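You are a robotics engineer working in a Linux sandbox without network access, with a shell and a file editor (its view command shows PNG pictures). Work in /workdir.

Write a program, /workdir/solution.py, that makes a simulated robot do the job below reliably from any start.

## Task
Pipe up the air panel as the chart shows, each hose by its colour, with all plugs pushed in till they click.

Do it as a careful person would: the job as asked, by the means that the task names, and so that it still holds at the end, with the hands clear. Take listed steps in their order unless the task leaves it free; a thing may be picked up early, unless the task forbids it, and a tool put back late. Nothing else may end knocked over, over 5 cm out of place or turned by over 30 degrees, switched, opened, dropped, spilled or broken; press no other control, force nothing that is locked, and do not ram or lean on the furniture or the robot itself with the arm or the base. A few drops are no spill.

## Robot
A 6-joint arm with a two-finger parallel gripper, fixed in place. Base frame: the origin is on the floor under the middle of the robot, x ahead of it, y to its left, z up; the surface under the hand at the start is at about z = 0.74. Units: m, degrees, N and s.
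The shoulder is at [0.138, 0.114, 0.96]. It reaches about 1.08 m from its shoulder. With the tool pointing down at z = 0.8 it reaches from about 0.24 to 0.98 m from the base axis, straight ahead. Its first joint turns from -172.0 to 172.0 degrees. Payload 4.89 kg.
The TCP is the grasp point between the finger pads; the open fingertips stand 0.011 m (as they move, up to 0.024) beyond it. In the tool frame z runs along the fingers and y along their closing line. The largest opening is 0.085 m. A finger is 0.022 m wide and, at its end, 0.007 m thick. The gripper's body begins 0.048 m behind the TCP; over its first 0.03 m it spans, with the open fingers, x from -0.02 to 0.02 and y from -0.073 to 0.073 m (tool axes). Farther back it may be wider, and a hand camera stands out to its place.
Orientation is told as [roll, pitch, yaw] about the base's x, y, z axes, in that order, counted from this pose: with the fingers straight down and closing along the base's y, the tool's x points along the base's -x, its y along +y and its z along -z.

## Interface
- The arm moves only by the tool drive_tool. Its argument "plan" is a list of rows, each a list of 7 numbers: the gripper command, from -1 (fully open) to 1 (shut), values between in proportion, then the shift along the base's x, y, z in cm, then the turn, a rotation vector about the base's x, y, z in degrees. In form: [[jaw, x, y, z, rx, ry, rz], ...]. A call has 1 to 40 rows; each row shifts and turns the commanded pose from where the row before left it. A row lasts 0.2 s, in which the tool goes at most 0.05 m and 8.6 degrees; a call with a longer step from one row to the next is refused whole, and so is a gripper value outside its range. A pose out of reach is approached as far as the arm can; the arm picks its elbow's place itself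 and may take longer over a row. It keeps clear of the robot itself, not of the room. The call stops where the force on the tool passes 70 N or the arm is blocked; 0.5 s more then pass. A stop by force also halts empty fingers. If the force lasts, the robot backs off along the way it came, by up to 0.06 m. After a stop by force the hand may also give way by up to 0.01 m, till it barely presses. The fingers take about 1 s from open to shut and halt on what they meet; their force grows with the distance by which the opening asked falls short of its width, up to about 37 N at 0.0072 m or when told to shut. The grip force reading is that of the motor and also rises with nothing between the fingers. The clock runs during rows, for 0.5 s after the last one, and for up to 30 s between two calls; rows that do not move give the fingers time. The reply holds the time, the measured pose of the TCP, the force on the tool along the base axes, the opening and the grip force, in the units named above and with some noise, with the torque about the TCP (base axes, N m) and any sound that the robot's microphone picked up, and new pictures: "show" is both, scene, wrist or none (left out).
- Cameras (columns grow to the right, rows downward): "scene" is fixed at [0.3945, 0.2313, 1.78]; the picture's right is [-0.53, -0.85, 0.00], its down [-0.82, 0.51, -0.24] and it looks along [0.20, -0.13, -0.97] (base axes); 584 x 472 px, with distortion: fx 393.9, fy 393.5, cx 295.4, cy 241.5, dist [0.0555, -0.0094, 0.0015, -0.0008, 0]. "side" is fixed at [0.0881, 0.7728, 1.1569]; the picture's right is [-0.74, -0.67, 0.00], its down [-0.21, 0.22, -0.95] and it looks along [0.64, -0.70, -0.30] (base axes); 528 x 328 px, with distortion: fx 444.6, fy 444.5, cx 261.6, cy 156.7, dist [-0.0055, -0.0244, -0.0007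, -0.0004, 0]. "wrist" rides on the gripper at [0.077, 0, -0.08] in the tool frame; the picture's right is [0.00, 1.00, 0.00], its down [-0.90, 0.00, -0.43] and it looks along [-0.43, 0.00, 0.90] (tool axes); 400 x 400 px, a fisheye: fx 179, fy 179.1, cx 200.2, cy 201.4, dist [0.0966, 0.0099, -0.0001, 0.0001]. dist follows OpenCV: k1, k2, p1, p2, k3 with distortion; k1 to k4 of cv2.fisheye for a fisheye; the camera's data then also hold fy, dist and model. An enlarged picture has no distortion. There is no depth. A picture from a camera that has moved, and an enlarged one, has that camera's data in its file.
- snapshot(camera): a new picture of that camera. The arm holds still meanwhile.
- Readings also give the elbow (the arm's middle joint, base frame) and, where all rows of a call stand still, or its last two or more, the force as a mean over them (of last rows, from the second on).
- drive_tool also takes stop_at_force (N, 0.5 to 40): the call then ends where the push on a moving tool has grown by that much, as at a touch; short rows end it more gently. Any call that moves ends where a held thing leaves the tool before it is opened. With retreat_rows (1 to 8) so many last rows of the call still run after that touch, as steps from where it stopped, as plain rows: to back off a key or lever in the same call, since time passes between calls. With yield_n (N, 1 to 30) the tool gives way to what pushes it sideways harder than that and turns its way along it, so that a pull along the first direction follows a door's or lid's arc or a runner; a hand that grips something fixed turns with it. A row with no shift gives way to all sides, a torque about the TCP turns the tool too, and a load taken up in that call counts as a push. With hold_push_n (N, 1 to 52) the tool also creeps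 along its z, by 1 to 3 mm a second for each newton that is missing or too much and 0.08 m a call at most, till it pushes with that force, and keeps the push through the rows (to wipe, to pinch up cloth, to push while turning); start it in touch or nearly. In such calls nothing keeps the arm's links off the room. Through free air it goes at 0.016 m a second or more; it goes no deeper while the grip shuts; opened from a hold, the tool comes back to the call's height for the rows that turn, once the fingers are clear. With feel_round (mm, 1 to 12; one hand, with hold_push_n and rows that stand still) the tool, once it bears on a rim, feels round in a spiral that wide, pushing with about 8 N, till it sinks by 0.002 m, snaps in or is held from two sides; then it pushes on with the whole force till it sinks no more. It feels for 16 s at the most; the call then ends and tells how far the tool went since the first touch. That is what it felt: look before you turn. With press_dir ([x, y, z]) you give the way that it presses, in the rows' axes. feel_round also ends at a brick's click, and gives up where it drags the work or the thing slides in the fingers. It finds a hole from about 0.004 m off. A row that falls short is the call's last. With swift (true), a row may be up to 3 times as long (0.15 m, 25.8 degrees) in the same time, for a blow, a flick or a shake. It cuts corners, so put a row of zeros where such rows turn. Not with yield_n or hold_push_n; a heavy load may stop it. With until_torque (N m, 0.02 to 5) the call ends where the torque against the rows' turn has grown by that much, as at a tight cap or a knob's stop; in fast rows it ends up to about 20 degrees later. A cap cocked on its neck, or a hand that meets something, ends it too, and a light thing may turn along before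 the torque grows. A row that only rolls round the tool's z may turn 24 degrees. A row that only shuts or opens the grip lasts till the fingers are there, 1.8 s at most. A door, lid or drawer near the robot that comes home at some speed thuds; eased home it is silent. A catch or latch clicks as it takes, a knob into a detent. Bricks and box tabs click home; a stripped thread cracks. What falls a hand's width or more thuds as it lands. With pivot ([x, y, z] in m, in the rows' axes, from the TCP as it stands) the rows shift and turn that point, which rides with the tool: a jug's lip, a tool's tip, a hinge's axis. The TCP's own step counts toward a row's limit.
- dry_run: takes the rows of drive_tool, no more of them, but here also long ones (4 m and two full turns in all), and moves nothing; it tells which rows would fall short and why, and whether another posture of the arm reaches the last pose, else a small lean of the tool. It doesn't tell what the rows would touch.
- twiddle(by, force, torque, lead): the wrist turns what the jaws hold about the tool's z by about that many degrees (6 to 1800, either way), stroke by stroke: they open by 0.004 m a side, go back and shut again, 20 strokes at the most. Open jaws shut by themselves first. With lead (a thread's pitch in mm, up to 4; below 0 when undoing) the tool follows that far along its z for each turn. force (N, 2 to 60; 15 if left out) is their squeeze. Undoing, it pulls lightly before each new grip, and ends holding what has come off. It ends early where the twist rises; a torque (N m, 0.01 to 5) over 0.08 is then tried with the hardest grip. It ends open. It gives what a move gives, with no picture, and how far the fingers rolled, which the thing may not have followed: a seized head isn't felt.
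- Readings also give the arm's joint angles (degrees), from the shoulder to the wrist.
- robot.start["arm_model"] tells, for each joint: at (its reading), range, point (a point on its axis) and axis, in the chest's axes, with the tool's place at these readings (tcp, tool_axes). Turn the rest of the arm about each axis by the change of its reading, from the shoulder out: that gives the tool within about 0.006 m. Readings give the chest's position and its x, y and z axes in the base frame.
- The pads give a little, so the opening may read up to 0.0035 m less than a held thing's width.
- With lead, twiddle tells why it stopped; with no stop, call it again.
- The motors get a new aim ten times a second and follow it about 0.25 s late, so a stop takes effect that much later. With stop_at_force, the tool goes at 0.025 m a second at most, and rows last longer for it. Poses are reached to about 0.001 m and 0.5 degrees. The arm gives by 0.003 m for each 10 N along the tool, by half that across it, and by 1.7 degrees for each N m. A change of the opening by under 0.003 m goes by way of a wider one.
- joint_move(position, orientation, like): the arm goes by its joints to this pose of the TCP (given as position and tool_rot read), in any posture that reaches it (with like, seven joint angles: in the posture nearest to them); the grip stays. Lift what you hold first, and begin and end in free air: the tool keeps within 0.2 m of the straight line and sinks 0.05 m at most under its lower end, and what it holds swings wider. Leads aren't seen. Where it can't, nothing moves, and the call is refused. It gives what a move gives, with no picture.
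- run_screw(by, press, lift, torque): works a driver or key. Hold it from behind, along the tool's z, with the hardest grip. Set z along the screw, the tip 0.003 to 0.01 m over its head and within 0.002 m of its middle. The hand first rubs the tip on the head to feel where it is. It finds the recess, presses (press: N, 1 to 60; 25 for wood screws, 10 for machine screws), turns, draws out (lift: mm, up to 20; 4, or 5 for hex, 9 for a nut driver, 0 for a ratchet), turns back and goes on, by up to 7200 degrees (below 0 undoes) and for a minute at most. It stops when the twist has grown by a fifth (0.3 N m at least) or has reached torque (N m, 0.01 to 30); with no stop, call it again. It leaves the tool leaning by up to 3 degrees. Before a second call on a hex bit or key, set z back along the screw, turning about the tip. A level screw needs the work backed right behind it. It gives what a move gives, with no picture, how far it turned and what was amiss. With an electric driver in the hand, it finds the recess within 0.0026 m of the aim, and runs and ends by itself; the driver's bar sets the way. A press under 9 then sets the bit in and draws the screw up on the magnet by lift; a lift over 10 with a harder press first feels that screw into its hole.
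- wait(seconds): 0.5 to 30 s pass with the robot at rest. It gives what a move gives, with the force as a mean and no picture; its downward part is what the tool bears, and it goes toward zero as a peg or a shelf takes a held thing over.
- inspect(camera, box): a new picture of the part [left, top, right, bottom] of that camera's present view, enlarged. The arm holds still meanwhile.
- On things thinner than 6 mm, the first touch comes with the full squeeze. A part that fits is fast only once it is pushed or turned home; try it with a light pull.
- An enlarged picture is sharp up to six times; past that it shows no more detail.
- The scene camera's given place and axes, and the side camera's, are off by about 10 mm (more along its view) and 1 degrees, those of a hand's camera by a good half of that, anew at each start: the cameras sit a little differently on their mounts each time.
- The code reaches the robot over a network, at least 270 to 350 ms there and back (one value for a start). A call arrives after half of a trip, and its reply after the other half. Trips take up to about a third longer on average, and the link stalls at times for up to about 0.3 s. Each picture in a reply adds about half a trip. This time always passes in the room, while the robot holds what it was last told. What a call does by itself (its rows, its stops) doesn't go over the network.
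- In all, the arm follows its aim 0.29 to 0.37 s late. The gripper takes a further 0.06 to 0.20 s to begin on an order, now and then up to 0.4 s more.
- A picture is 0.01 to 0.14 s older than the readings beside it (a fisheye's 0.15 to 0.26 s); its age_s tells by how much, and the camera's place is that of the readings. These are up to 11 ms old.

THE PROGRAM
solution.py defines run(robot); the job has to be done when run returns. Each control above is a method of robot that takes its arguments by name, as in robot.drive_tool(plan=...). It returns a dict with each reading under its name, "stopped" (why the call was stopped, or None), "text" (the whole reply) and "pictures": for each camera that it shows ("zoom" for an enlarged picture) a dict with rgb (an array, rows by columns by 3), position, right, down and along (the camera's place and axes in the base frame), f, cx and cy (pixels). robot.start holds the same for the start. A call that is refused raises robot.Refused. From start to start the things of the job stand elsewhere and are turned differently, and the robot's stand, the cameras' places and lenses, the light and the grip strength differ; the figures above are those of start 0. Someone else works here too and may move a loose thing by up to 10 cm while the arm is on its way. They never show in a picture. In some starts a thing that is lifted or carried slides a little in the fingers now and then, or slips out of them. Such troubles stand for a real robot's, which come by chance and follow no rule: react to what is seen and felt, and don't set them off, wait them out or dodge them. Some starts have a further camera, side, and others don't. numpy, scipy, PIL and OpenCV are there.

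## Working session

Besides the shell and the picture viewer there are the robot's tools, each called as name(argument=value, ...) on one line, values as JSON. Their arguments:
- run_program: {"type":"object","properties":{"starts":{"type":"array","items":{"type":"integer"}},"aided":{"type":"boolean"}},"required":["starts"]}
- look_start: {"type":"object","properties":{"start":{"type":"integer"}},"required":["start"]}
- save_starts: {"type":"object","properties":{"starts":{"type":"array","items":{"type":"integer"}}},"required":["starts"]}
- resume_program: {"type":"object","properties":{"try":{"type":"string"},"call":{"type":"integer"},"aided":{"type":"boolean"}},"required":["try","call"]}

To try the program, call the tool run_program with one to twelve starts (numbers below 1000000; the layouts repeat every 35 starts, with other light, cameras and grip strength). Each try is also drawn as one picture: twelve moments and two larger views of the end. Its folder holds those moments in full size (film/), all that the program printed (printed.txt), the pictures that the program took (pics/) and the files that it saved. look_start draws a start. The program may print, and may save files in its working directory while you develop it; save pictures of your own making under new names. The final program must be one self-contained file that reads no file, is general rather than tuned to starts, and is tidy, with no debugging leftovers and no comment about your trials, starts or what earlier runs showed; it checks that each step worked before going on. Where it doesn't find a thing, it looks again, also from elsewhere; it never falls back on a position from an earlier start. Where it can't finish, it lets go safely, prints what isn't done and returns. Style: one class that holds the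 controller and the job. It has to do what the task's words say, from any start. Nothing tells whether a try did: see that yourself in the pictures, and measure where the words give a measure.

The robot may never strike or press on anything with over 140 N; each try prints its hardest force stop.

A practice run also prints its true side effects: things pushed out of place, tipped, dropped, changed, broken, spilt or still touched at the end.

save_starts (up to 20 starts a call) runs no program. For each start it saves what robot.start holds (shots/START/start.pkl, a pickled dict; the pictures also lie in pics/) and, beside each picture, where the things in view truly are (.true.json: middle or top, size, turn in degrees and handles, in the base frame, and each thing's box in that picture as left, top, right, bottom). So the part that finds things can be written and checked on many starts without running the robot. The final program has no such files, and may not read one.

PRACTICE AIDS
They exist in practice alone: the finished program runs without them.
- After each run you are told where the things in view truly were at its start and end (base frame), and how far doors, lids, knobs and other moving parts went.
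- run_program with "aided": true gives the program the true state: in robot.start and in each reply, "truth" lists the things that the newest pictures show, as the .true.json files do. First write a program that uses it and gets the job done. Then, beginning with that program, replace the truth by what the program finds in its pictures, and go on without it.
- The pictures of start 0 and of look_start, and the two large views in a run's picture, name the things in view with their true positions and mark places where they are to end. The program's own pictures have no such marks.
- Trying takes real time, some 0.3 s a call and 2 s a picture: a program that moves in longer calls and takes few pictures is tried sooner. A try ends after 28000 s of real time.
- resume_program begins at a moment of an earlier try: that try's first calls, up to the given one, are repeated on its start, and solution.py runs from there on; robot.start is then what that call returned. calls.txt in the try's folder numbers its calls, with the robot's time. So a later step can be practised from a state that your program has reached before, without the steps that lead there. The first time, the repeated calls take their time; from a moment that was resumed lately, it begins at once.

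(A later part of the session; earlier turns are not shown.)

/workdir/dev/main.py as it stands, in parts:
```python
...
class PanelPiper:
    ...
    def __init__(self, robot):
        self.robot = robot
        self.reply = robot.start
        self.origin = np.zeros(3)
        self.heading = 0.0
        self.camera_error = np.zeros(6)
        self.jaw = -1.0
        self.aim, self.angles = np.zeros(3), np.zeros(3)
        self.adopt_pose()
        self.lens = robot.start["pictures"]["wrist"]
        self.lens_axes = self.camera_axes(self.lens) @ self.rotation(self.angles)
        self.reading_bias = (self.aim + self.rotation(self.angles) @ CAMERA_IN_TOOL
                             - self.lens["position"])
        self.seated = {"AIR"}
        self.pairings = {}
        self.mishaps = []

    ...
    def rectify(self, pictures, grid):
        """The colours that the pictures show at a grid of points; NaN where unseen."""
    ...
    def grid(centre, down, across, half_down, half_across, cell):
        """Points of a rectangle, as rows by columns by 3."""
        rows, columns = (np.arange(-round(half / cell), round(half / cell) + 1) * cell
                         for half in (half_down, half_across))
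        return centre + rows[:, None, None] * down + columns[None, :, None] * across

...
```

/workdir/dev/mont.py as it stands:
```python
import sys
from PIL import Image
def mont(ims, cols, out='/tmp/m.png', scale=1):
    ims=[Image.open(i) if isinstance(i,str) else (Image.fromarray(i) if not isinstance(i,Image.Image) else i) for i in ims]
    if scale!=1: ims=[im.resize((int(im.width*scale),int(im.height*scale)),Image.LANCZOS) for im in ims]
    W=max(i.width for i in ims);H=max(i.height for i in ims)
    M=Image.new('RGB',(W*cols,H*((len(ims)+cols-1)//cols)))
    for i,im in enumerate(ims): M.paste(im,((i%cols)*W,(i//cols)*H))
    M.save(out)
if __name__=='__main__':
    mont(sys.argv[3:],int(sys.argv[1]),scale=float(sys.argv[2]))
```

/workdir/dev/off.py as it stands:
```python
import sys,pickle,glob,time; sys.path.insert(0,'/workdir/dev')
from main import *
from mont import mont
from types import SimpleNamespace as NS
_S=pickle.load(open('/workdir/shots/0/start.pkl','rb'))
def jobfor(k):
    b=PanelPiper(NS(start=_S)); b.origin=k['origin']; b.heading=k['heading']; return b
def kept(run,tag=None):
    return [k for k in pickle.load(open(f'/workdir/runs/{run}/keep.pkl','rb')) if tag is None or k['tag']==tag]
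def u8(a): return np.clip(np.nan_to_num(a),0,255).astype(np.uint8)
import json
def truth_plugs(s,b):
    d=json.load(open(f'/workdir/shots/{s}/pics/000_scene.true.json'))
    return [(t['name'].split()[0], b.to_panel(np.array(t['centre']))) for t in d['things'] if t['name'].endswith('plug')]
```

View /workdir/runs/010_start32/film.png

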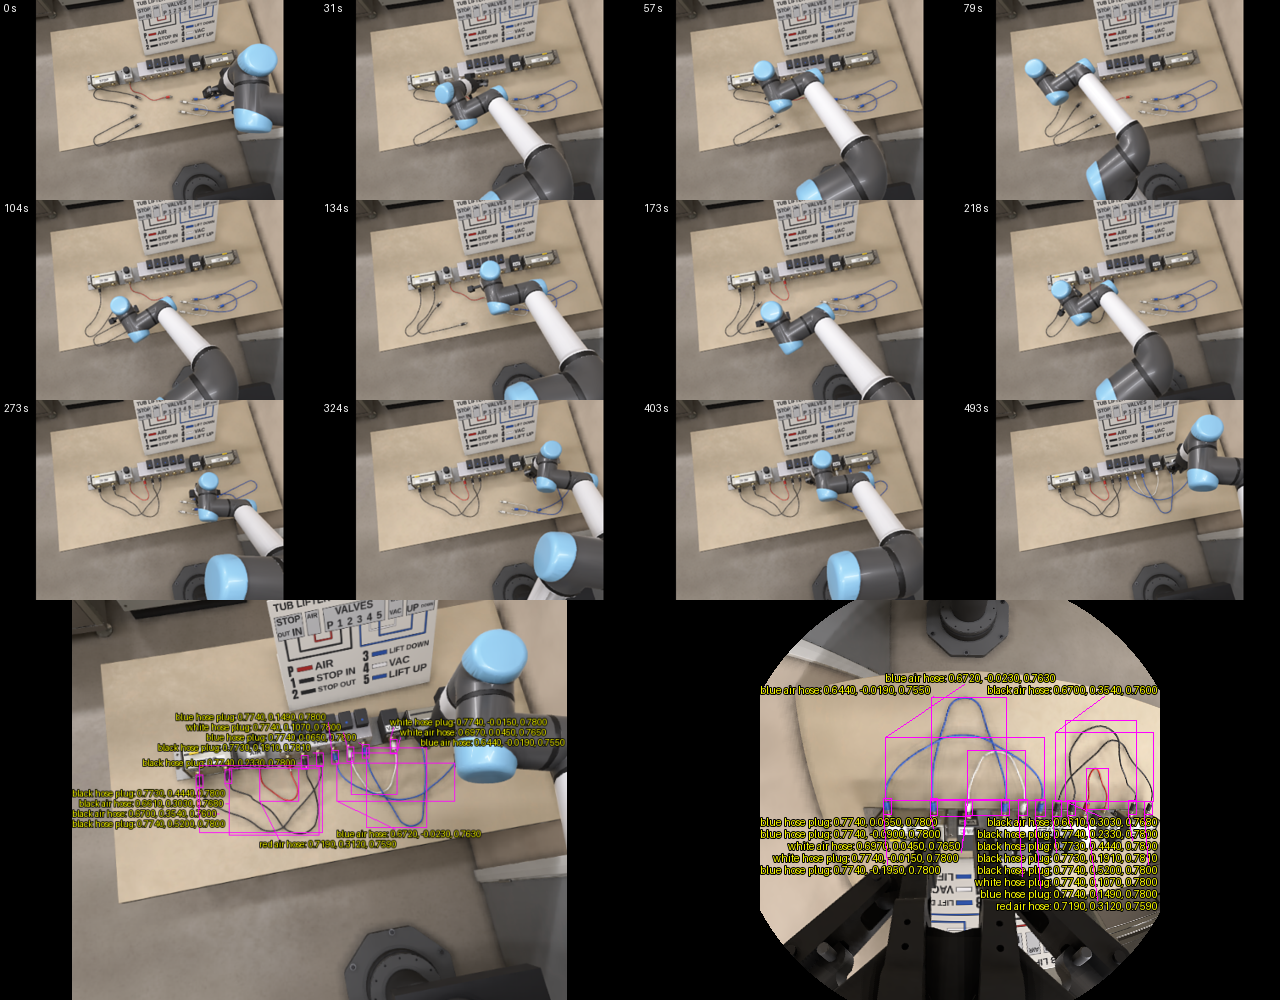

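```bash
cd /workdir; cp dev/main.py dev/main_v1.py; grep -n "" runs/010_start32/log.txt | sed -n '20,75p' | cut -c1-230; grep -v "^   #" runs/010_start32/log.txt | cut -c1-200 | tail -60
```

```text
20:   #28 inspect 
21:   #29 inspect 
22:black [([-0.127, 0.089], -124.0, 0.97), ([-0.081, 0.057], -122.0, 0.89), ([-0.236, 0.084], -72.0, 0.81), ([-0.183, 0.101], -72.0, 0.7)]
23:ways [(np.float64(22.5), (1, 0, 3, 2)), (np.float64(60.0), (2, 3, 0, 1)), (np.float64(60.0), (3, 2, 1, 0))]
24:red [([-0.113, -0.111], -90.0, 0.98)]
25:--> Plug(colour='black', centre=array([-0.081,  0.057,  0.007]), heading=-122.0, score=0.8892331123352051) STOP OUT
26:   #32 t56.2 n18 p[0.7067, 0.3327, 0.8453] r[0.0, -0.2, -122.0] F[0.5, -0.1, 0.1] o0.0241 e79.5 
27:   #33 inspect 
28:hover [-0.001  0.     0.   ] -4.0 0.95
29:grip Grip(shift=-0.002, depth=np.float64(0.006), pitch=0, roll=0)
30:   #35 t58.9 n3 p[0.7066, 0.3338, 0.825] r[0.0, -0.2, -126.0] F[0.3, 0.3, 0.3] o0.0241 e80.2 
31:   #36 t63.0 n15 p[0.7068, 0.3339, 0.7656] r[0.0, -0.2, -126.0] F[0.3, 0.3, 0.2] o0.0241 e81.7 
32:   #37 t64.6 n1 p[0.7068, 0.3339, 0.7657] r[0.0, -0.2, -126.0] F[0.7, 0.2, 1.0] o0.014 e81.7 
33:   #38 t66.9 n6 p[0.7068, 0.334, 0.8262] r[0.0, -0.2, -126.0] F[0.0, 0.7, 0.6] o0.014 e80.1 
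34:   #39 t72.0 n20 p[0.7297, 0.5203, 0.806] r[0.3, 0.0, -0.1] F[-0.7, -0.4, -0.1] o0.014 e49.5 
35:   #40 t73.8 n4 p[0.7451, 0.5194, 0.7984] r[0.3, 0.0, -0.1] F[-0.2, -1.1, -0.2] o0.014 e45.8 
36:   #41 inspect 
37:   #42 t78.7 n18 p[0.7674, 0.5201, 0.7988] r[0.0, 0.7, -0.1] F[-0.6, 0.2, 0.0] o0.014 e37.2 ['heard: snap', "stopped in row 17: the force on the tool changed by as much as was asked; the commanded pose now lies on the row's lin
38:   #43 t80.3 n3 p[0.7674, 0.5201, 0.7988] r[0.0, 0.6, -0.1] F[0.4, -0.6, -0.6] o0.014 e37.2 
39:   #44 t81.8 n1 p[0.7673, 0.5201, 0.7988] r[-0.1, 0.6, -0.1] F[-0.1, 0.4, 0.0] o0.0245 e37.2 
40:   #45 t83.7 n4 p[0.7671, 0.519, 0.8681] r[0.0, 0.6, -0.1] F[0.2, -0.4, -0.3] o0.0245 e32.7 
41:   #47 t86.9 n8 p[0.6734, 0.3941, 1.0391] r[0.0, 0.0, -0.1] F[1.4, 1.0, 0.2] o0.0245 e63.4 
42:   #48 inspect 
43:   #49 inspect 
44:black [([-0.236, 0.084], -72.0, 0.82), ([-0.183, 0.101], -72.0, 0.73), ([-0.11, 0.166], -50.0, 0.61)]
45:ways [(np.float64(42.8), (1, 0, 3, 2)), (np.float64(91.6), (2, 3, 0, 1)), (np.float64(120.0), (3, 2, 1, 0))]
46:red [([-0.113, -0.11], -90.0, 0.99)]
47:--> Plug(colour='black', centre=array([-0.183,  0.101,  0.007]), heading=-72.0, score=0.7250173687934875) STOP IN
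48:   #52 t95.2 n12 p[0.6032, 0.3776, 0.8448] r[-0.2, -0.2, -72.0] F[0.2, 0.2, 0.1] o0.0245 e92.9 
49:   #53 inspect 
50:hover [-0.001 -0.001  0.   ] -2.0 0.85
51:grip Grip(shift=-0.002, depth=np.float64(0.006), pitch=0, roll=0)
52:   #55 t98.1 n3 p[0.6015, 0.3779, 0.8257] r[-0.1, -0.3, -73.9] F[0.0, 0.2, -0.6] o0.0245 e93.9 
53:   #56 t102.2 n15 p[0.6017, 0.3776, 0.7651] r[-0.1, -0.3, -73.9] F[0.3, 0.5, 0.3] o0.0245 e95.5 
54:   #57 t104.0 n1 p[0.6017, 0.3776, 0.7652] r[-0.1, -0.3, -73.9] F[0.7, 0.6, -1.0] o0.0139 e95.5 
55:   #58 t106.3 n6 p[0.602, 0.3783, 0.8264] r[-0.2, -0.3, -73.9] F[-0.8, 0.5, -0.6] o0.0139 e93.8 
56:   #59 t110.1 n14 p[0.7299, 0.4448, 0.8065] r[0.0, -0.2, -0.1] F[0.3, -0.4, 0.5] o0.0139 e62.7 
57:   #60 t112.0 n4 p[0.7447, 0.4447, 0.7981] r[0.0, -0.2, -0.1] F[-0.3, 0.2, -0.5] o0.0139 e59.6 
58:   #61 inspect 
59:   #62 t116.7 n18 p[0.7674, 0.4448, 0.7981] r[0.0, 0.6, 0.0] F[-1.8, 0.3, -0.8] o0.0139 e52.8 ['heard: snap', "stopped in row 17: the force on the tool changed by as much as was asked; the commanded pose now lies on the row's l
60:   #63 t118.4 n3 p[0.7674, 0.4448, 0.7981] r[-0.1, 0.6, 0.0] F[-0.9, 0.5, -0.5] o0.0139 e52.8 
61:   #64 t120.1 n1 p[0.7674, 0.4448, 0.7981] r[-0.1, 0.6, 0.0] F[0.0, -0.2, 0.2] o0.0247 e52.9 
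62:   #65 t121.9 n4 p[0.7685, 0.4457, 0.8675] r[-0.1, 0.6, 0.0] F[-0.2, -0.1, 0.5] o0.0247 e48.9 
63:   #67 t125.0 n8 p[0.6735, 0.3957, 1.0396] r[0.0, 0.0, 0.0] F[0.2, -0.3, -0.1] o0.0247 e63.1 
64:   #68 inspect 
65:   #69 inspect 
66:black [([-0.233, 0.051], -82.0, 0.91), ([-0.108, 0.165], -54.0, 0.65)]
67:ways [(np.float64(55.2), (3, 2, 1, 0)), (np.float64(149.1), (1, 0, 3, 2)), (np.float64(177.4), (2, 3, 0, 1))]
68:red [([-0.112, -0.11], -90.0, 0.99)]
69:--> Plug(colour='red', centre=array([-0.112, -0.11 ,  0.007]), heading=-90.0, score=0.9852017760276794) P
70:   #72 t134.2 n14 p[0.6758, 0.1673, 0.8452] r[0.1, -0.2, -89.9] F[-0.1, -0.4, 0.7] o0.0247 e97.5 
71:   #73 inspect 
72:hover [-0.001  0.     0.   ] 0.0 1.0
73:grip Grip(shift=-0.002, depth=np.float64(0.006), pitch=0, roll=0)
74:   #75 t136.9 n3 p[0.6741, 0.1688, 0.826] r[0.1, -0.2, -89.9] F[-0.5, 0.7, 0.4] o0.0247 e98.6 
75:   #76 t141.0 n15 p[0.6751, 0.1685, 0.7656] r[0.1, -0.2, -89.9] F[0.1, -0.2, 0.0] o0.0247 e100.0 
hover [-0.001  0.     0.   ] -4.0 0.95
grip Grip(shift=-0.002, depth=np.float64(0.006), pitch=0, roll=0)
black [([-0.236, 0.084], -72.0, 0.82), ([-0.183, 0.101], -72.0, 0.73), ([-0.11, 0.166], -50.0, 0.61)]
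ways [(np.float64(42.8), (1, 0, 3, 2)), (np.float64(91.6), (2, 3, 0, 1)), (np.float64(120.0), (3, 2, 1, 0))]
red [([-0.113, -0.11], -90.0, 0.99)]
--> Plug(colour='black', centre=array([-0.183,  0.101,  0.007]), heading=-72.0, score=0.7250173687934875) STOP IN
hover [-0.001 -0.001  0.   ] -2.0 0.85
grip Grip(shift=-0.002, depth=np.float64(0.006), pitch=0, roll=0)
black [([-0.233, 0.051], -82.0, 0.91), ([-0.108, 0.165], -54.0, 0.65)]
ways [(np.float64(55.2), (3, 2, 1, 0)), (np.float64(149.1), (1, 0, 3, 2)), (np.float64(177.4), (2, 3, 0, 1))]
red [([-0.112, -0.11], -90.0, 0.99)]
--> Plug(colour='red', centre=array([-0.112, -0.11 ,  0.007]), heading=-90.0, score=0.9852017760276794) P
hover [-0.001  0.     0.   ] 0.0 1.0
grip Grip(shift=-0.002, depth=np.float64(0.006), pitch=0, roll=0)
black [([-0.234, 0.051], -86.0, 0.92), ([-0.108, 0.166], -50.0, 0.68)]
ways [(np.float64(68.1), (3, 2, 1, 0)), (np.float64(207.6), (1, 0, 3, 2)), (np.float64(233.3), (2, 3, 0, 1))]
--> Plug(colour='black', centre=array([-0.234,  0.051,  0.007]), heading=-86.0, score=0.920661449432373) 1
hover [ 0.    -0.001  0.   ] -4.0 0.85
grip Grip(shift=-0.002, depth=np.float64(0.006), pitch=0, roll=0)
black [([-0.108, 0.162], -52.0, 0.51)]
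--> Plug(colour='black', centre=array([-0.108,  0.162,  0.007]), heading=-52.0, score=0.511030912399292) 2
hover [0.002 0.003 0.   ] 2.0 0.72
grip Grip(shift=-0.002, depth=np.float64(0.006), pitch=0, roll=0)
blue [([-0.216, -0.389], 104.0, 1.0), ([-0.153, -0.257], 82.0, 1.0), ([-0.208, -0.247], 80.0, 0.99), ([-0.162, -0.374], 104.0, 0.81)]
ways [(np.float64(10.5), (3, 2, 1, 0)), (np.float64(60.0), (1, 0, 3, 2)), (np.float64(60.0), (2, 3, 0, 1))]
white [([-0.21, -0.173], 70.0, 0.93), ([-0.157, -0.193], 70.0, 0.89)]
ways [(0.0, (1, 0))]
--> Plug(colour='blue', centre=array([-0.153, -0.257,  0.007]), heading=82.0, score=0.9972015619277954) LIFT DOWN
hover [0.    0.001 0.   ] 0.0 1.0
grip Grip(shift=-0.002, depth=np.float64(0.006), pitch=0, roll=0)
blue [([-0.208, -0.247], 78.0, 1.0), ([-0.216, -0.389], 104.0, 1.0), ([-0.162, -0.374], 104.0, 1.0)]
ways [(np.float64(20.1), (3, 2, 1, 0)), (np.float64(76.8), (2, 3, 0, 1)), (np.float64(104.9), (1, 0, 3, 2))]
white [([-0.21, -0.173], 70.0, 0.89), ([-0.157, -0.193], 70.0, 0.84)]
ways [(0.0, (1, 0))]
--> Plug(colour='blue', centre=array([-0.162, -0.374,  0.007]), heading=104.0, score=0.9987916946411133) LIFT UP
hover [-0.001  0.003  0.   ] 2.0 1.0
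grip Grip(shift=-0.002, depth=np.float64(0.006), pitch=0, roll=0)
blue [([-0.208, -0.247], 76.0, 1.0), ([-0.235, -0.368], 98.0, 0.99)]
ways [(np.float64(29.2), (2, 3, 0, 1)), (np.float64(136.8), (3, 2, 1, 0)), (np.float64(139.8), (1, 0, 3, 2))]
white [([-0.21, -0.173], 70.0, 0.89), ([-0.157, -0.193], 72.0, 0.85)]
ways [(0.0, (1, 0))]
--> Plug(colour='white', centre=array([-0.157, -0.193,  0.007]), heading=72.0, score=0.8464055061340332) VAC
hover [0.001 0.002 0.   ] -2.0 0.8
grip Grip(shift=-0.002, depth=np.float64(0.006), pitch=0, roll=0)
blue [([-0.225, -0.363], 90.0, 1.0), ([-0.171, -0.25], 64.0, 0.99)]
ways [(np.float64(38.9), (3, 2, 1, 0)), (np.float64(176.6), (1, 0, 3, 2)), (np.float64(188.1), (2, 3, 0, 1))]
white [([-0.204, -0.173], 108.0, 0.84)]
--> Plug(colour='white', centre=array([-0.204, -0.173,  0.007]), heading=108.0, score=0.8424540758132935) 4
hover [0. 0. 0.] 0.0 0.65
grip Grip(shift=-0.002, depth=np.float64(0.006), pitch=0, roll=0)
blue [([-0.115, -0.222], 52.0, 0.99), ([-0.213, -0.347], 98.0, 0.81)]
ways [(np.float64(9.7), (2, 3, 0, 1)), (np.float64(46.7), (1, 0, 3, 2)), (np.float64(52.1), (3, 2, 1, 0))]
--> Plug(colour='blue', centre=array([-0.115, -0.222,  0.007]), heading=52.0, score=0.9914822578430176) 3
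hover [0.    0.001 0.   ] 0.0 1.0
grip Grip(shift=-0.002, depth=np.float64(0.0024000000000000002), pitch=0, roll=0)
blue [([-0.151, -0.295], 84.0, 0.81)]
--> Plug(colour='blue', centre=array([-0.151, -0.295,  0.007]), heading=84.0, score=0.8088977336883545) 5
hover [0.    0.002 0.   ] 0.0 0.82
grip Grip(shift=-0.002, depth=np.float64(0.0024000000000000002), pitch=0, roll=0)
All hoses are plugged in.
```

```bash
cd /workdir/dev; cat > sv.py <<'E'
# sv.py run tag [first last] : montage of kept pictures
from off import *
run,tag=sys.argv[1:3]; ks=kept(run,tag)
if len(sys.argv)>3: ks=[ks[int(i)] for i in sys.argv[3:]]
out=[]
for k in ks:
    b=jobfor(k)
    if tag=='survey':
        g=b.grid(np.array([-0.14,k['middle'],0.007]),-X,-Y,0.18,0.36,0.001 if len(ks)<=6 else 0.0014); im=u8(b.rectify(k['pictures'],g))
    else: im=cv2.resize(k['pictures'][0]['rgb'],(360,360))
    im=np.ascontiguousarray(im); cv2.putText(im,f"#{k['call']} {k.get('port','')}",(5,im.shape[0]-8),0,0.5,(255,255,0),1); out.append(im)
mont(out,(2 if len(ks)<=6 else 3) if tag=='survey' else 4,out=f'/tmp/{tag}.png')
E
python3 sv.py 010_start32 survey; python3 sv.py 010_start32 hand; python3 sv.py 010_start32 hover; grep -m1 "stopped in row" -A0 ../runs/010_start32/log.txt | cut -c1-600
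```

```text
   #42 t78.7 n18 p[0.7674, 0.5201, 0.7988] r[0.0, 0.7, -0.1] F[-0.6, 0.2, 0.0] o0.014 e37.2 ['heard: snap', "stopped in row 17: the force on the tool changed by as much as was asked; the commanded pose now lies on the row's line, as far along as the tool got"]
```

View /tmp/survey.png

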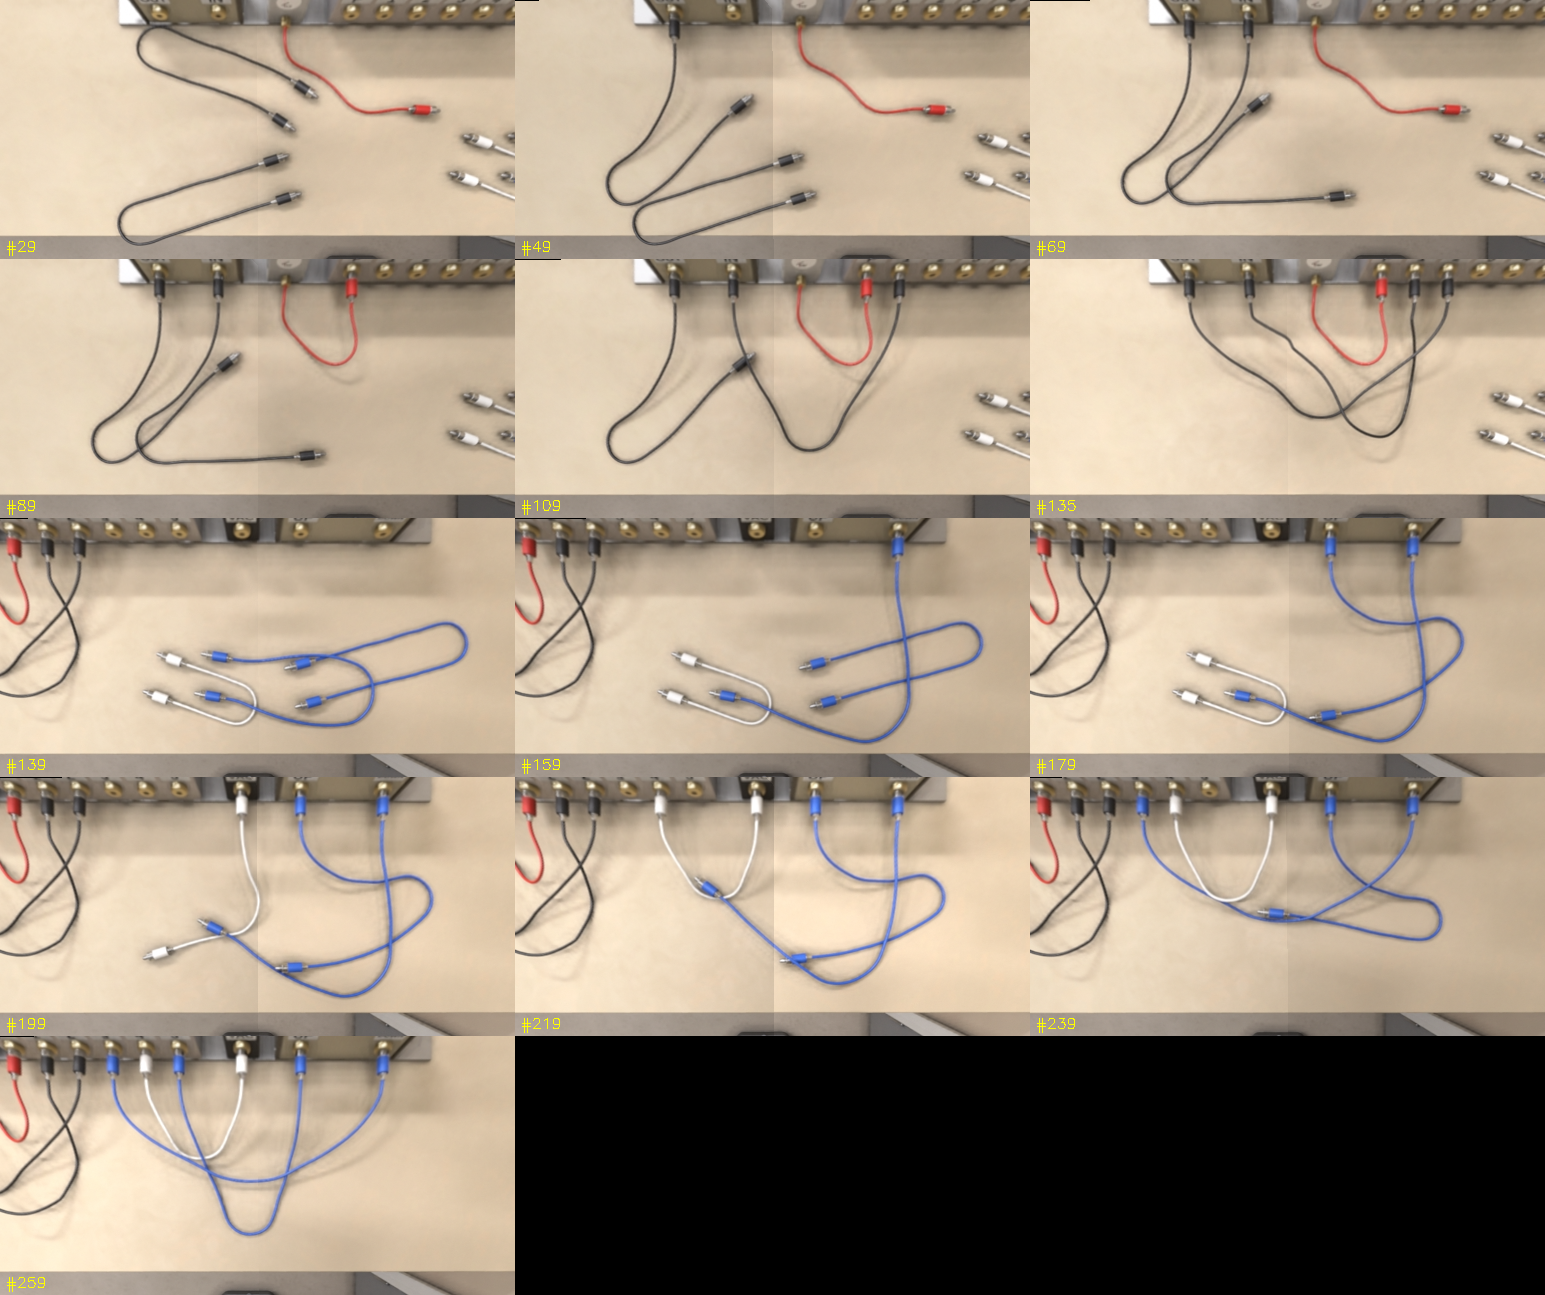

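View /tmp/hand.png

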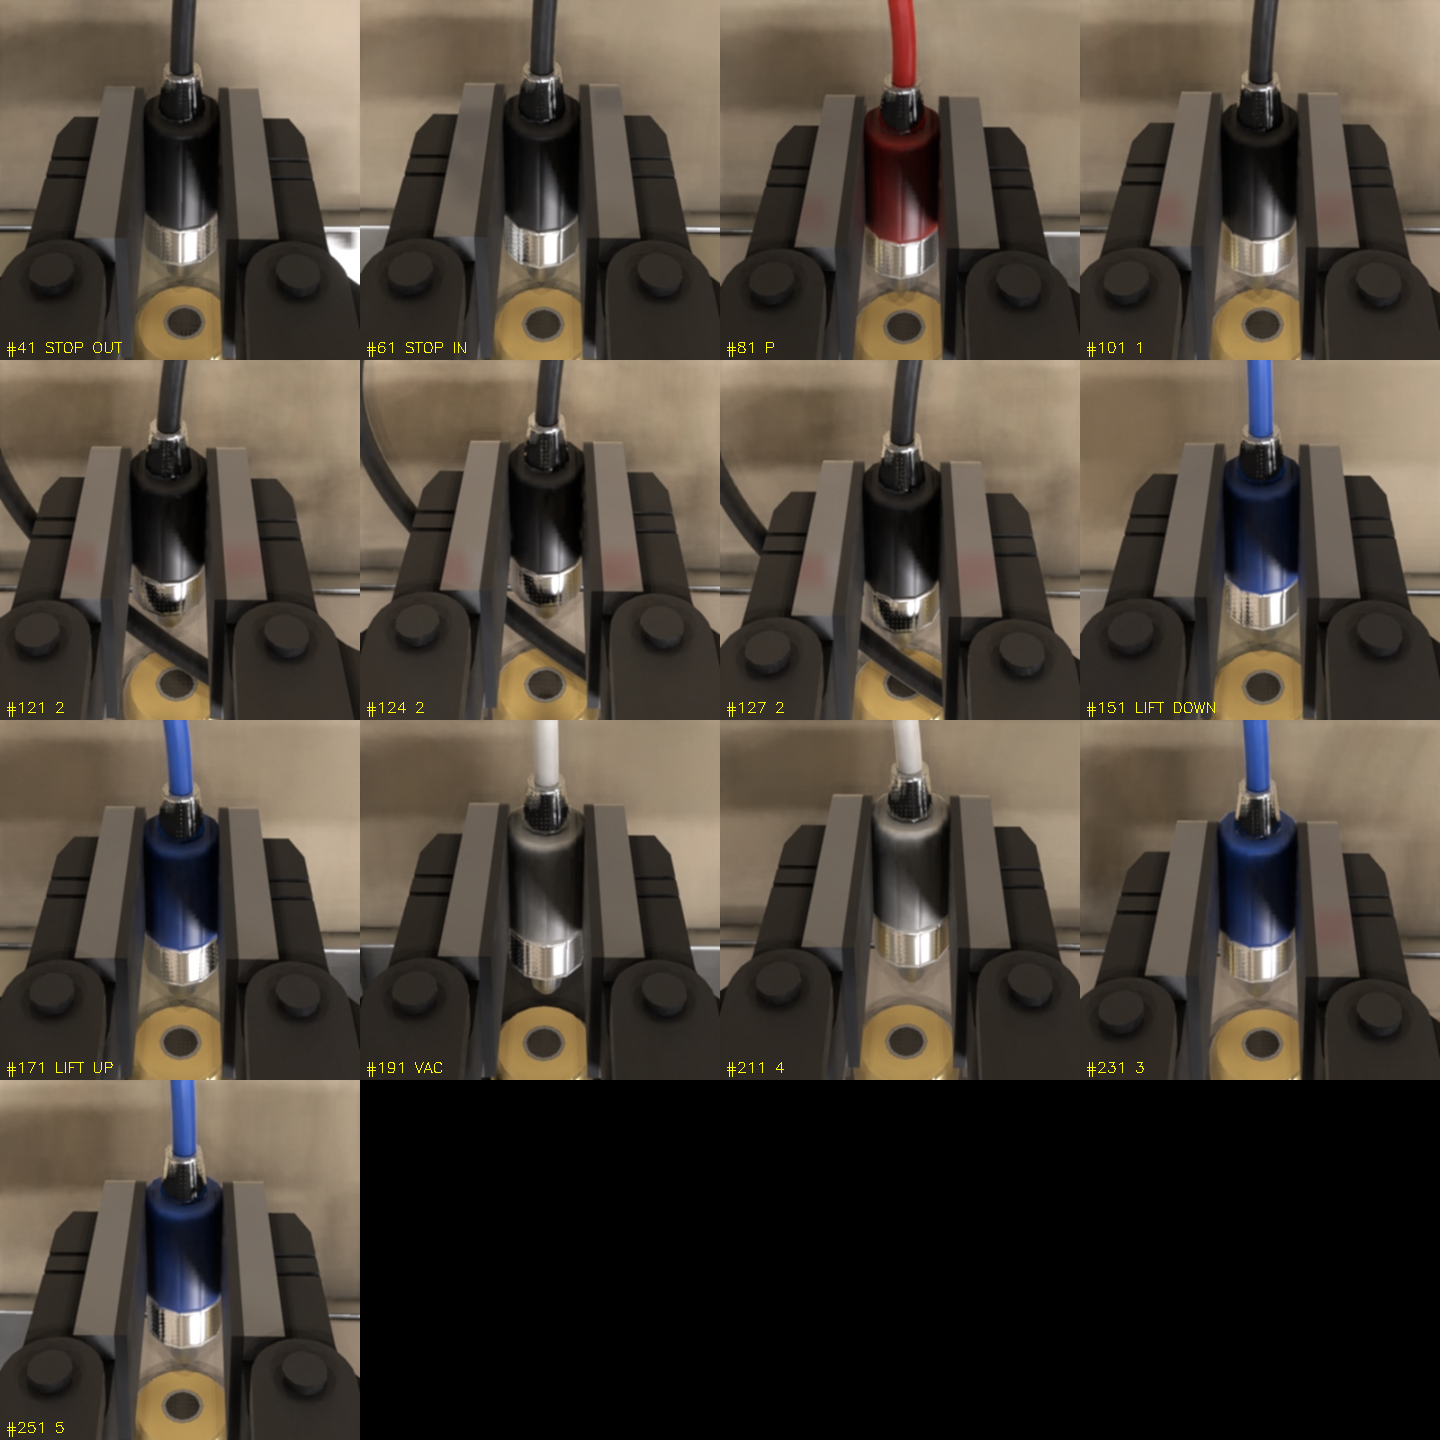

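View /tmp/hover.png

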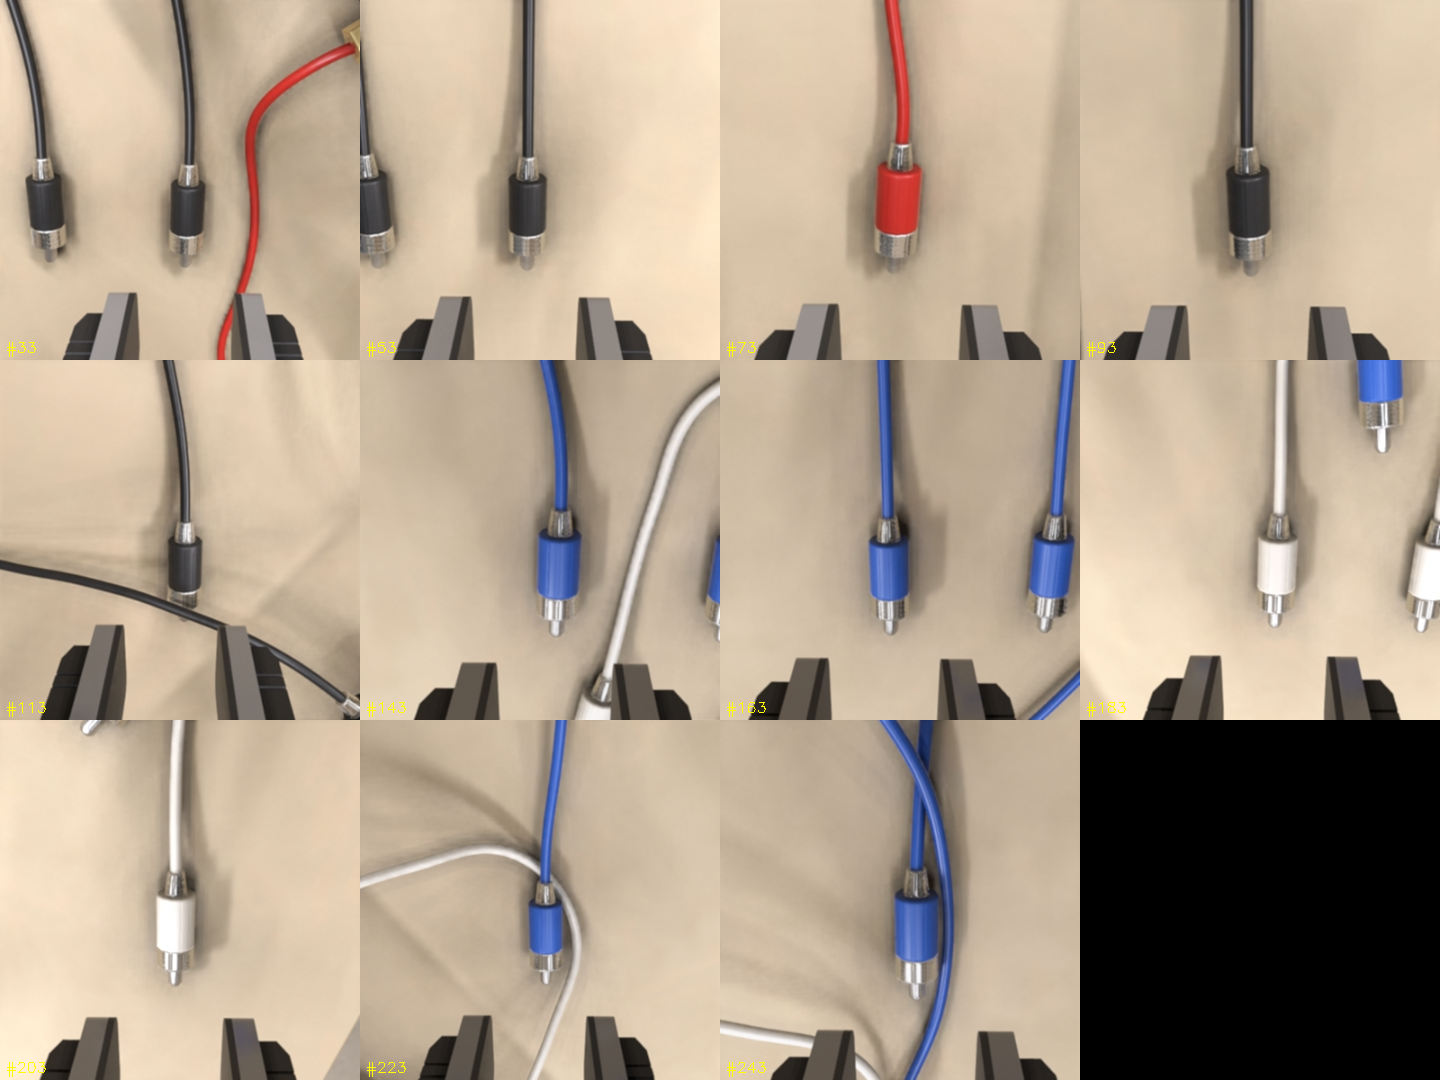

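run_program(starts=[0,13,31,29,8,25])

```text
start 0: the program ran to its end; ended at 488 s after 259 calls; force stops 0; side effects: none; picture: runs/011_start0/film.png
truly, at the start (base frame, m): black air hose middle [0.699, 0.522, 0.746]; black hose plug middle [0.647, 0.402, 0.747], turned 149.0 degrees; black hose plug middle [0.702, 0.39, 0.747], turned -9.0 degrees; black air hose middle [0.685, 0.45, 0.743]; black hose plug middle [0.66, 0.313, 0.747], turned -3.0 degrees; black hose plug middle [0.717, 0.315, 0.747], turned 7.0 degrees; blue air hose middle [0.727, -0.117, 0.742]; blue hose plug middle [0.658, 0.003, 0.747], turned 5.0 degrees; blue hose plug middle [0.712, 0.021, 0.747], turned -132.0 degrees; white air hose middle [0.584, 0.051, 0.743]; white hose plug middle [0.539, 0.126, 0.747], turned -41.0 degrees; white hose plug middle [0.594, 0.138, 0.747], turned -107.0 degrees; blue air hose middle [0.732, -0.26, 0.743]; blue hose plug middle [0.672, -0.136, 0.747], turned -161.0 degrees; blue hose plug middle [0.726, -0.121, 0.747], turned -174.0 degrees; red air hose middle [0.704, 0.239, 0.746]
truly, at the end (base frame, m): black air hose middle [0.706, 0.294, 0.76]; black hose plug middle [0.773, 0.395, 0.779], turned -82.0 degrees; black hose plug middle [0.773, 0.183, 0.779], turned -74.0 degrees; black air hose middle [0.671, 0.304, 0.757]; black hose plug middle [0.773, 0.141, 0.779], turned 106.0 degrees; black hose plug middle [0.774, 0.47, 0.78], turned 112.0 degrees; blue air hose middle [0.645, -0.063, 0.755]; blue hose plug middle [0.774, 0.015, 0.78], turned -93.0 degrees; blue hose plug middle [0.774, -0.14, 0.78], turned -91.0 degrees; white air hose middle [0.695, -0.004, 0.77]; white hose plug middle [0.774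, 0.057, 0.78], turned 86.0 degrees; white hose plug middle [0.774, -0.065, 0.78], turned -89.0 degrees; blue air hose middle [0.673, -0.073, 0.762]; blue hose plug middle [0.774, 0.099, 0.78], turned 98.0 degrees; blue hose plug middle [0.774, -0.245, 0.78], turned -90.0 degrees; red air hose middle [0.719, 0.262, 0.76]
All hoses are plugged in.

start 13: the program ran to its end; ended at 456 s after 273 calls; force stops 0; side effects: none; picture: runs/011_start13/film.png
truly, at the start (base frame, m): black air hose middle [0.513, 0.453, 0.74]; black hose plug middle [0.545, 0.318, 0.747], turned -153.0 degrees; black hose plug middle [0.595, 0.343, 0.747], turned -154.0 degrees; black air hose middle [0.73, 0.457, 0.742]; black hose plug middle [0.713, 0.319, 0.747], turned 163.0 degrees; black hose plug middle [0.769, 0.323, 0.747], turned 12.0 degrees; blue air hose middle [0.603, -0.162, 0.742]; blue hose plug middle [0.534, -0.042, 0.747], turned -151.0 degrees; blue hose plug middle [0.588, -0.024, 0.747], turned -152.0 degrees; white air hose middle [0.552, 0.052, 0.743]; white hose plug middle [0.58, 0.134, 0.747], turned -91.0 degrees; white hose plug middle [0.625, 0.1, 0.747], turned -156.0 degrees; blue air hose middle [0.678, -0.058, 0.742]; blue hose plug middle [0.688, 0.08, 0.747], turned 175.0 degrees; blue hose plug middle [0.742, 0.065, 0.747], turned 174.0 degrees; red air hose middle [0.722, 0.287, 0.746]
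truly, at the end (base frame, m): black air hose middle [0.67, 0.359, 0.76]; black hose plug middle [0.774, 0.191, 0.78], turned -82.0 degrees; black hose plug middle [0.774, 0.52, 0.78], turned -91.0 degrees; black air hose middle [0.654, 0.394, 0.743]; black hose plug middle [0.609, 0.239, 0.747], turned -144.0 degrees; black hose plug middle [0.783, 0.314, 0.747], turned 33.0 degrees; blue air hose middle [0.562, -0.096, 0.71]; blue hose plug middle [0.48, -0.098, 0.519], turned 92.0 degrees; blue hose plug middle [0.774, -0.09, 0.78], turned 90.0 degrees; white air hose middle [0.696, 0.045, 0.767]; white hose plug middle [0.774, 0.107, 0.78], turned 93.0 degrees; white hose plug middle [0.774, -0.015, 0.78], turned -95.0 degrees; blue air hose middle [0.611, -0.159, 0.749]; blue hose plug middle [0.672, -0.01, 0.747], turned 162.0 degrees; blue hose plug middle [0.774, -0.195, 0.779], turned -105.0 degrees; red air hose middle [0.721, 0.305, 0.759]
Not done: STOP IN, 1, 5, 3.

start 31: the program ran to its end; ended at 389 s after 229 calls; force stops 0; side effects: none; picture: runs/011_start31/film.png
truly, at the start (base frame, m): black air hose middle [0.683, 0.551, 0.742]; black hose plug middle [0.635, 0.421, 0.747], turned -1.0 degrees; black hose plug middle [0.69, 0.412, 0.747], turned 1.0 degrees; black air hose middle [0.811, 0.585, 0.742]; black hose plug middle [0.805, 0.447, 0.747], turned 17.0 degrees; black hose plug middle [0.86, 0.455, 0.747], turned 19.0 degrees; blue air hose middle [0.628, -0.154, 0.742]; blue hose plug middle [0.639, -0.016, 0.747], turned 166.0 degrees; blue hose plug middle [0.693, -0.032, 0.747], turned 169.0 degrees; white air hose middle [0.724, 0.246, 0.743]; white hose plug middle [0.725, 0.333, 0.747],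 turned -72.0 degrees; white hose plug middle [0.778, 0.315, 0.747], turned -137.0 degrees; blue air hose middle [0.765, -0.151, 0.742]; blue hose plug middle [0.802, -0.017, 0.747], turned 163.0 degrees; blue hose plug middle [0.852, -0.043, 0.747], turned 162.0 degrees; red air hose middle [0.839, 0.307, 0.749]
truly, at the end (base frame, m): black air hose middle [0.68, 0.551, 0.742]; black hose plug middle [0.635, 0.421, 0.747], turned 1.0 degrees; black hose plug middle [0.69, 0.412, 0.747], turned 21.0 degrees; black air hose middle [0.759, 0.504, 0.742]; black hose plug middle [0.791, 0.373, 0.747], turned -157.0 degrees; black hose plug middle [0.805, 0.377, 0.747], turned -158.0 degrees; blue air hose middle [0.76, 0.082, 0.767]; blue hose plug middle [0.874, 0.115, 0.78], turned 90.0 degrees; blue hose plug middle [0.873, -0.039, 0.78], turned 84.0 degrees; white air hose middle [0.798, 0.094, 0.763]; white hose plug middle [0.874, 0.157, 0.78], turned 91.0 degrees; white hose plug middle [0.874, 0.035, 0.78], turned 89.0 degrees; blue air hose middle [0.773, 0.026, 0.76]; blue hose plug middle [0.873, 0.198, 0.781], turned 28.0 degrees; blue hose plug middle [0.873, -0.145, 0.779], turned -95.0 degrees; red air hose middle [0.819, 0.351, 0.763]
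Not done: STOP OUT, STOP IN, 1, 2.

start 29: the program ran to its end; ended at 520 s after 282 calls; force stops 0; side effects: none; picture: runs/011_start29/film.png
truly, at the start (base frame, m): black air hose middle [0.674, 0.471, 0.744]; black hose plug middle [0.602, 0.352, 0.747], turned 157.0 degrees; black hose plug middle [0.653, 0.335, 0.747], turned 162.0 degrees; black air hose middle [0.733, 0.459, 0.742]; black hose plug middle [0.712, 0.322, 0.747], turned -1.0 degrees; black hose plug middle [0.766, 0.325, 0.747], turned 166.0 degrees; blue air hose middle [0.623, -0.139, 0.742]; blue hose plug middle [0.583, -0.007, 0.747], turned -164.0 degrees; blue hose plug middle [0.639, -0.002, 0.747], turned -165.0 degrees; white air hose middle [0.679, 0.095, 0.743]; white hose plug middle [0.65, 0.177, 0.747], turned -54.0 degrees; white hose plug middle [0.706, 0.178, 0.747], turned -120.0 degrees; blue air hose middle [0.767, -0.085, 0.742]; blue hose plug middle [0.718, 0.045, 0.747], turned -155.0 degrees; blue hose plug middle [0.774, 0.054, 0.747], turned -160.0 degrees; red air hose middle [0.769, 0.306, 0.746]
truly, at the end (base frame, m): black air hose middle [0.72, 0.357, 0.76]; black hose plug middle [0.824, 0.191, 0.78], turned -97.0 degrees; black hose plug middle [0.824, 0.52, 0.78], turned -91.0 degrees; black air hose middle [0.7, 0.341, 0.755]; black hose plug middle [0.824, 0.233, 0.78], turned -96.0 degrees; black hose plug middle [0.824, 0.445, 0.78], turned -91.0 degrees; blue air hose middle [0.71, 0.034, 0.764]; blue hose plug middle [0.824, 0.065, 0.78], turned 90.0 degrees; blue hose plug middle [0.823, -0.089, 0.78], turned 5.0 degrees; white air hose middle [0.748, 0.044, 0.762]; white hose plug middle [0.824, 0.107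, 0.78], turned 91.0 degrees; white hose plug middle [0.824, -0.015, 0.78], turned 94.0 degrees; blue air hose middle [0.724, -0.025, 0.759]; blue hose plug middle [0.823, 0.148, 0.781], turned -69.0 degrees; blue hose plug middle [0.824, -0.195, 0.78], turned -107.0 degrees; red air hose middle [0.783, 0.295, 0.754]
All hoses are plugged in.

start 8: the program ran to its end; ended at 484 s after 295 calls; force stops 0; side effects: none; picture: runs/011_start8/film.png
truly, at the start (base frame, m): black air hose middle [0.689, 0.528, 0.742]; black hose plug middle [0.658, 0.388, 0.747], turned 0.0 degrees; black hose plug middle [0.714, 0.397, 0.747], turned 33.0 degrees; black air hose middle [0.768, 0.597, 0.742]; black hose plug middle [0.748, 0.47, 0.747], turned 14.0 degrees; black hose plug middle [0.803, 0.454, 0.747], turned -180.0 degrees; blue air hose middle [0.632, -0.044, 0.742]; blue hose plug middle [0.666, 0.091, 0.747], turned 154.0 degrees; blue hose plug middle [0.717, 0.066, 0.747], turned 154.0 degrees; white air hose middle [0.752, 0.222, 0.743]; white hose plug middle [0.694, 0.287, 0.747], turned -12.0 degrees; white hose plug middle [0.745, 0.309, 0.747], turned -29.0 degrees; blue air hose middle [0.81, -0.155, 0.742]; blue hose plug middle [0.785, -0.019, 0.747], turned -171.0 degrees; blue hose plug middle [0.841, -0.02, 0.747], turned -172.0 degrees; red air hose middle [0.807, 0.335, 0.748]
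truly, at the end (base frame, m): black air hose middle [0.831, 0.291, 0.775]; black hose plug middle [0.874, 0.283, 0.78], turned -96.0 degrees; black hose plug middle [0.855, 0.425, 0.75], turned -21.0 degrees; black air hose middle [0.771, 0.407, 0.757]; black hose plug middle [0.874, 0.241, 0.78], turned 86.0 degrees; black hose plug middle [0.874, 0.57, 0.779], turned -94.0 degrees; blue air hose middle [0.752, 0.022, 0.752]; blue hose plug middle [0.874, 0.115, 0.78], turned 94.0 degrees; blue hose plug middle [0.874, -0.04, 0.78], turned 99.0 degrees; white air hose middle [0.814, 0.089, 0.769]; white hose plug middle [0.874, 0.157, 0.78], turned -101.0 degrees; white hose plug middle [0.874, 0.035, 0.779], turned -93.0 degrees; blue air hose middle [0.791, 0.017, 0.763]; blue hose plug middle [0.874, 0.199, 0.78], turned 100.0 degrees; blue hose plug middle [0.874, -0.145, 0.78], turned -91.0 degrees; red air hose middle [0.82, 0.347, 0.755]
Not done: P.

start 25: the program ran to its end; ended at 497 s after 315 calls; force stops 0; side effects: none; picture: runs/011_start25/film.png
truly, at the start (base frame, m): black air hose middle [0.626, 0.589, 0.742]; black hose plug middle [0.564, 0.466, 0.747], turned -4.0 degrees; black hose plug middle [0.618, 0.451, 0.747], turned -2.0 degrees; black air hose middle [0.639, 0.49, 0.743]; black hose plug middle [0.637, 0.351, 0.747], turned 18.0 degrees; black hose plug middle [0.691, 0.366, 0.747], turned 27.0 degrees; blue air hose middle [0.615, -0.165, 0.742]; blue hose plug middle [0.629, -0.027, 0.747], turned 176.0 degrees; blue hose plug middle [0.683, -0.044, 0.747], turned 172.0 degrees; white air hose middle [0.678, 0.199, 0.743]; white hose plug middle [0.673, 0.286, 0.747], turned -57.0 degrees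; white hose plug middle [0.727, 0.271, 0.747], turned -32.0 degrees; blue air hose middle [0.723, -0.01, 0.742]; blue hose plug middle [0.643, 0.103, 0.747], turned -143.0 degrees; blue hose plug middle [0.695, 0.125, 0.747], turned -147.0 degrees; red air hose middle [0.735, 0.321, 0.749]
truly, at the end (base frame, m): black air hose middle [0.65, 0.393, 0.754]; black hose plug middle [0.773, 0.283, 0.779], turned -107.0 degrees; black hose plug middle [0.774, 0.495, 0.78], turned -121.0 degrees; black air hose middle [0.633, 0.482, 0.751]; black hose plug middle [0.718, 0.312, 0.747], turned 42.0 degrees; black hose plug middle [0.774, 0.57, 0.78], turned -90.0 degrees; blue air hose middle [0.647, 0.032, 0.752]; blue hose plug middle [0.773, 0.115, 0.779], turned -121.0 degrees; blue hose plug middle [0.773, -0.039, 0.78], turned 100.0 degrees; white air hose middle [0.722, 0.09, 0.766]; white hose plug middle [0.774, 0.157, 0.78], turned 95.0 degrees; white hose plug middle [0.774, 0.035, 0.78], turned -91.0 degrees; blue air hose middle [0.676, 0.029, 0.761]; blue hose plug middle [0.774, 0.199, 0.78], turned 89.0 degrees; blue hose plug middle [0.774, -0.145, 0.78], turned -87.0 degrees; red air hose middle [0.72, 0.363, 0.762]
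Not done: 2.
```

```bash
ls /workdir/runs/011_start0; cat /workdir/runs/011_start0/printed.txt | cut -c1-300
```

```text
calls.txt
film
film.png
keep.pkl
log.txt
pics
printed.txt
solution.py
All hoses are plugged in.
```

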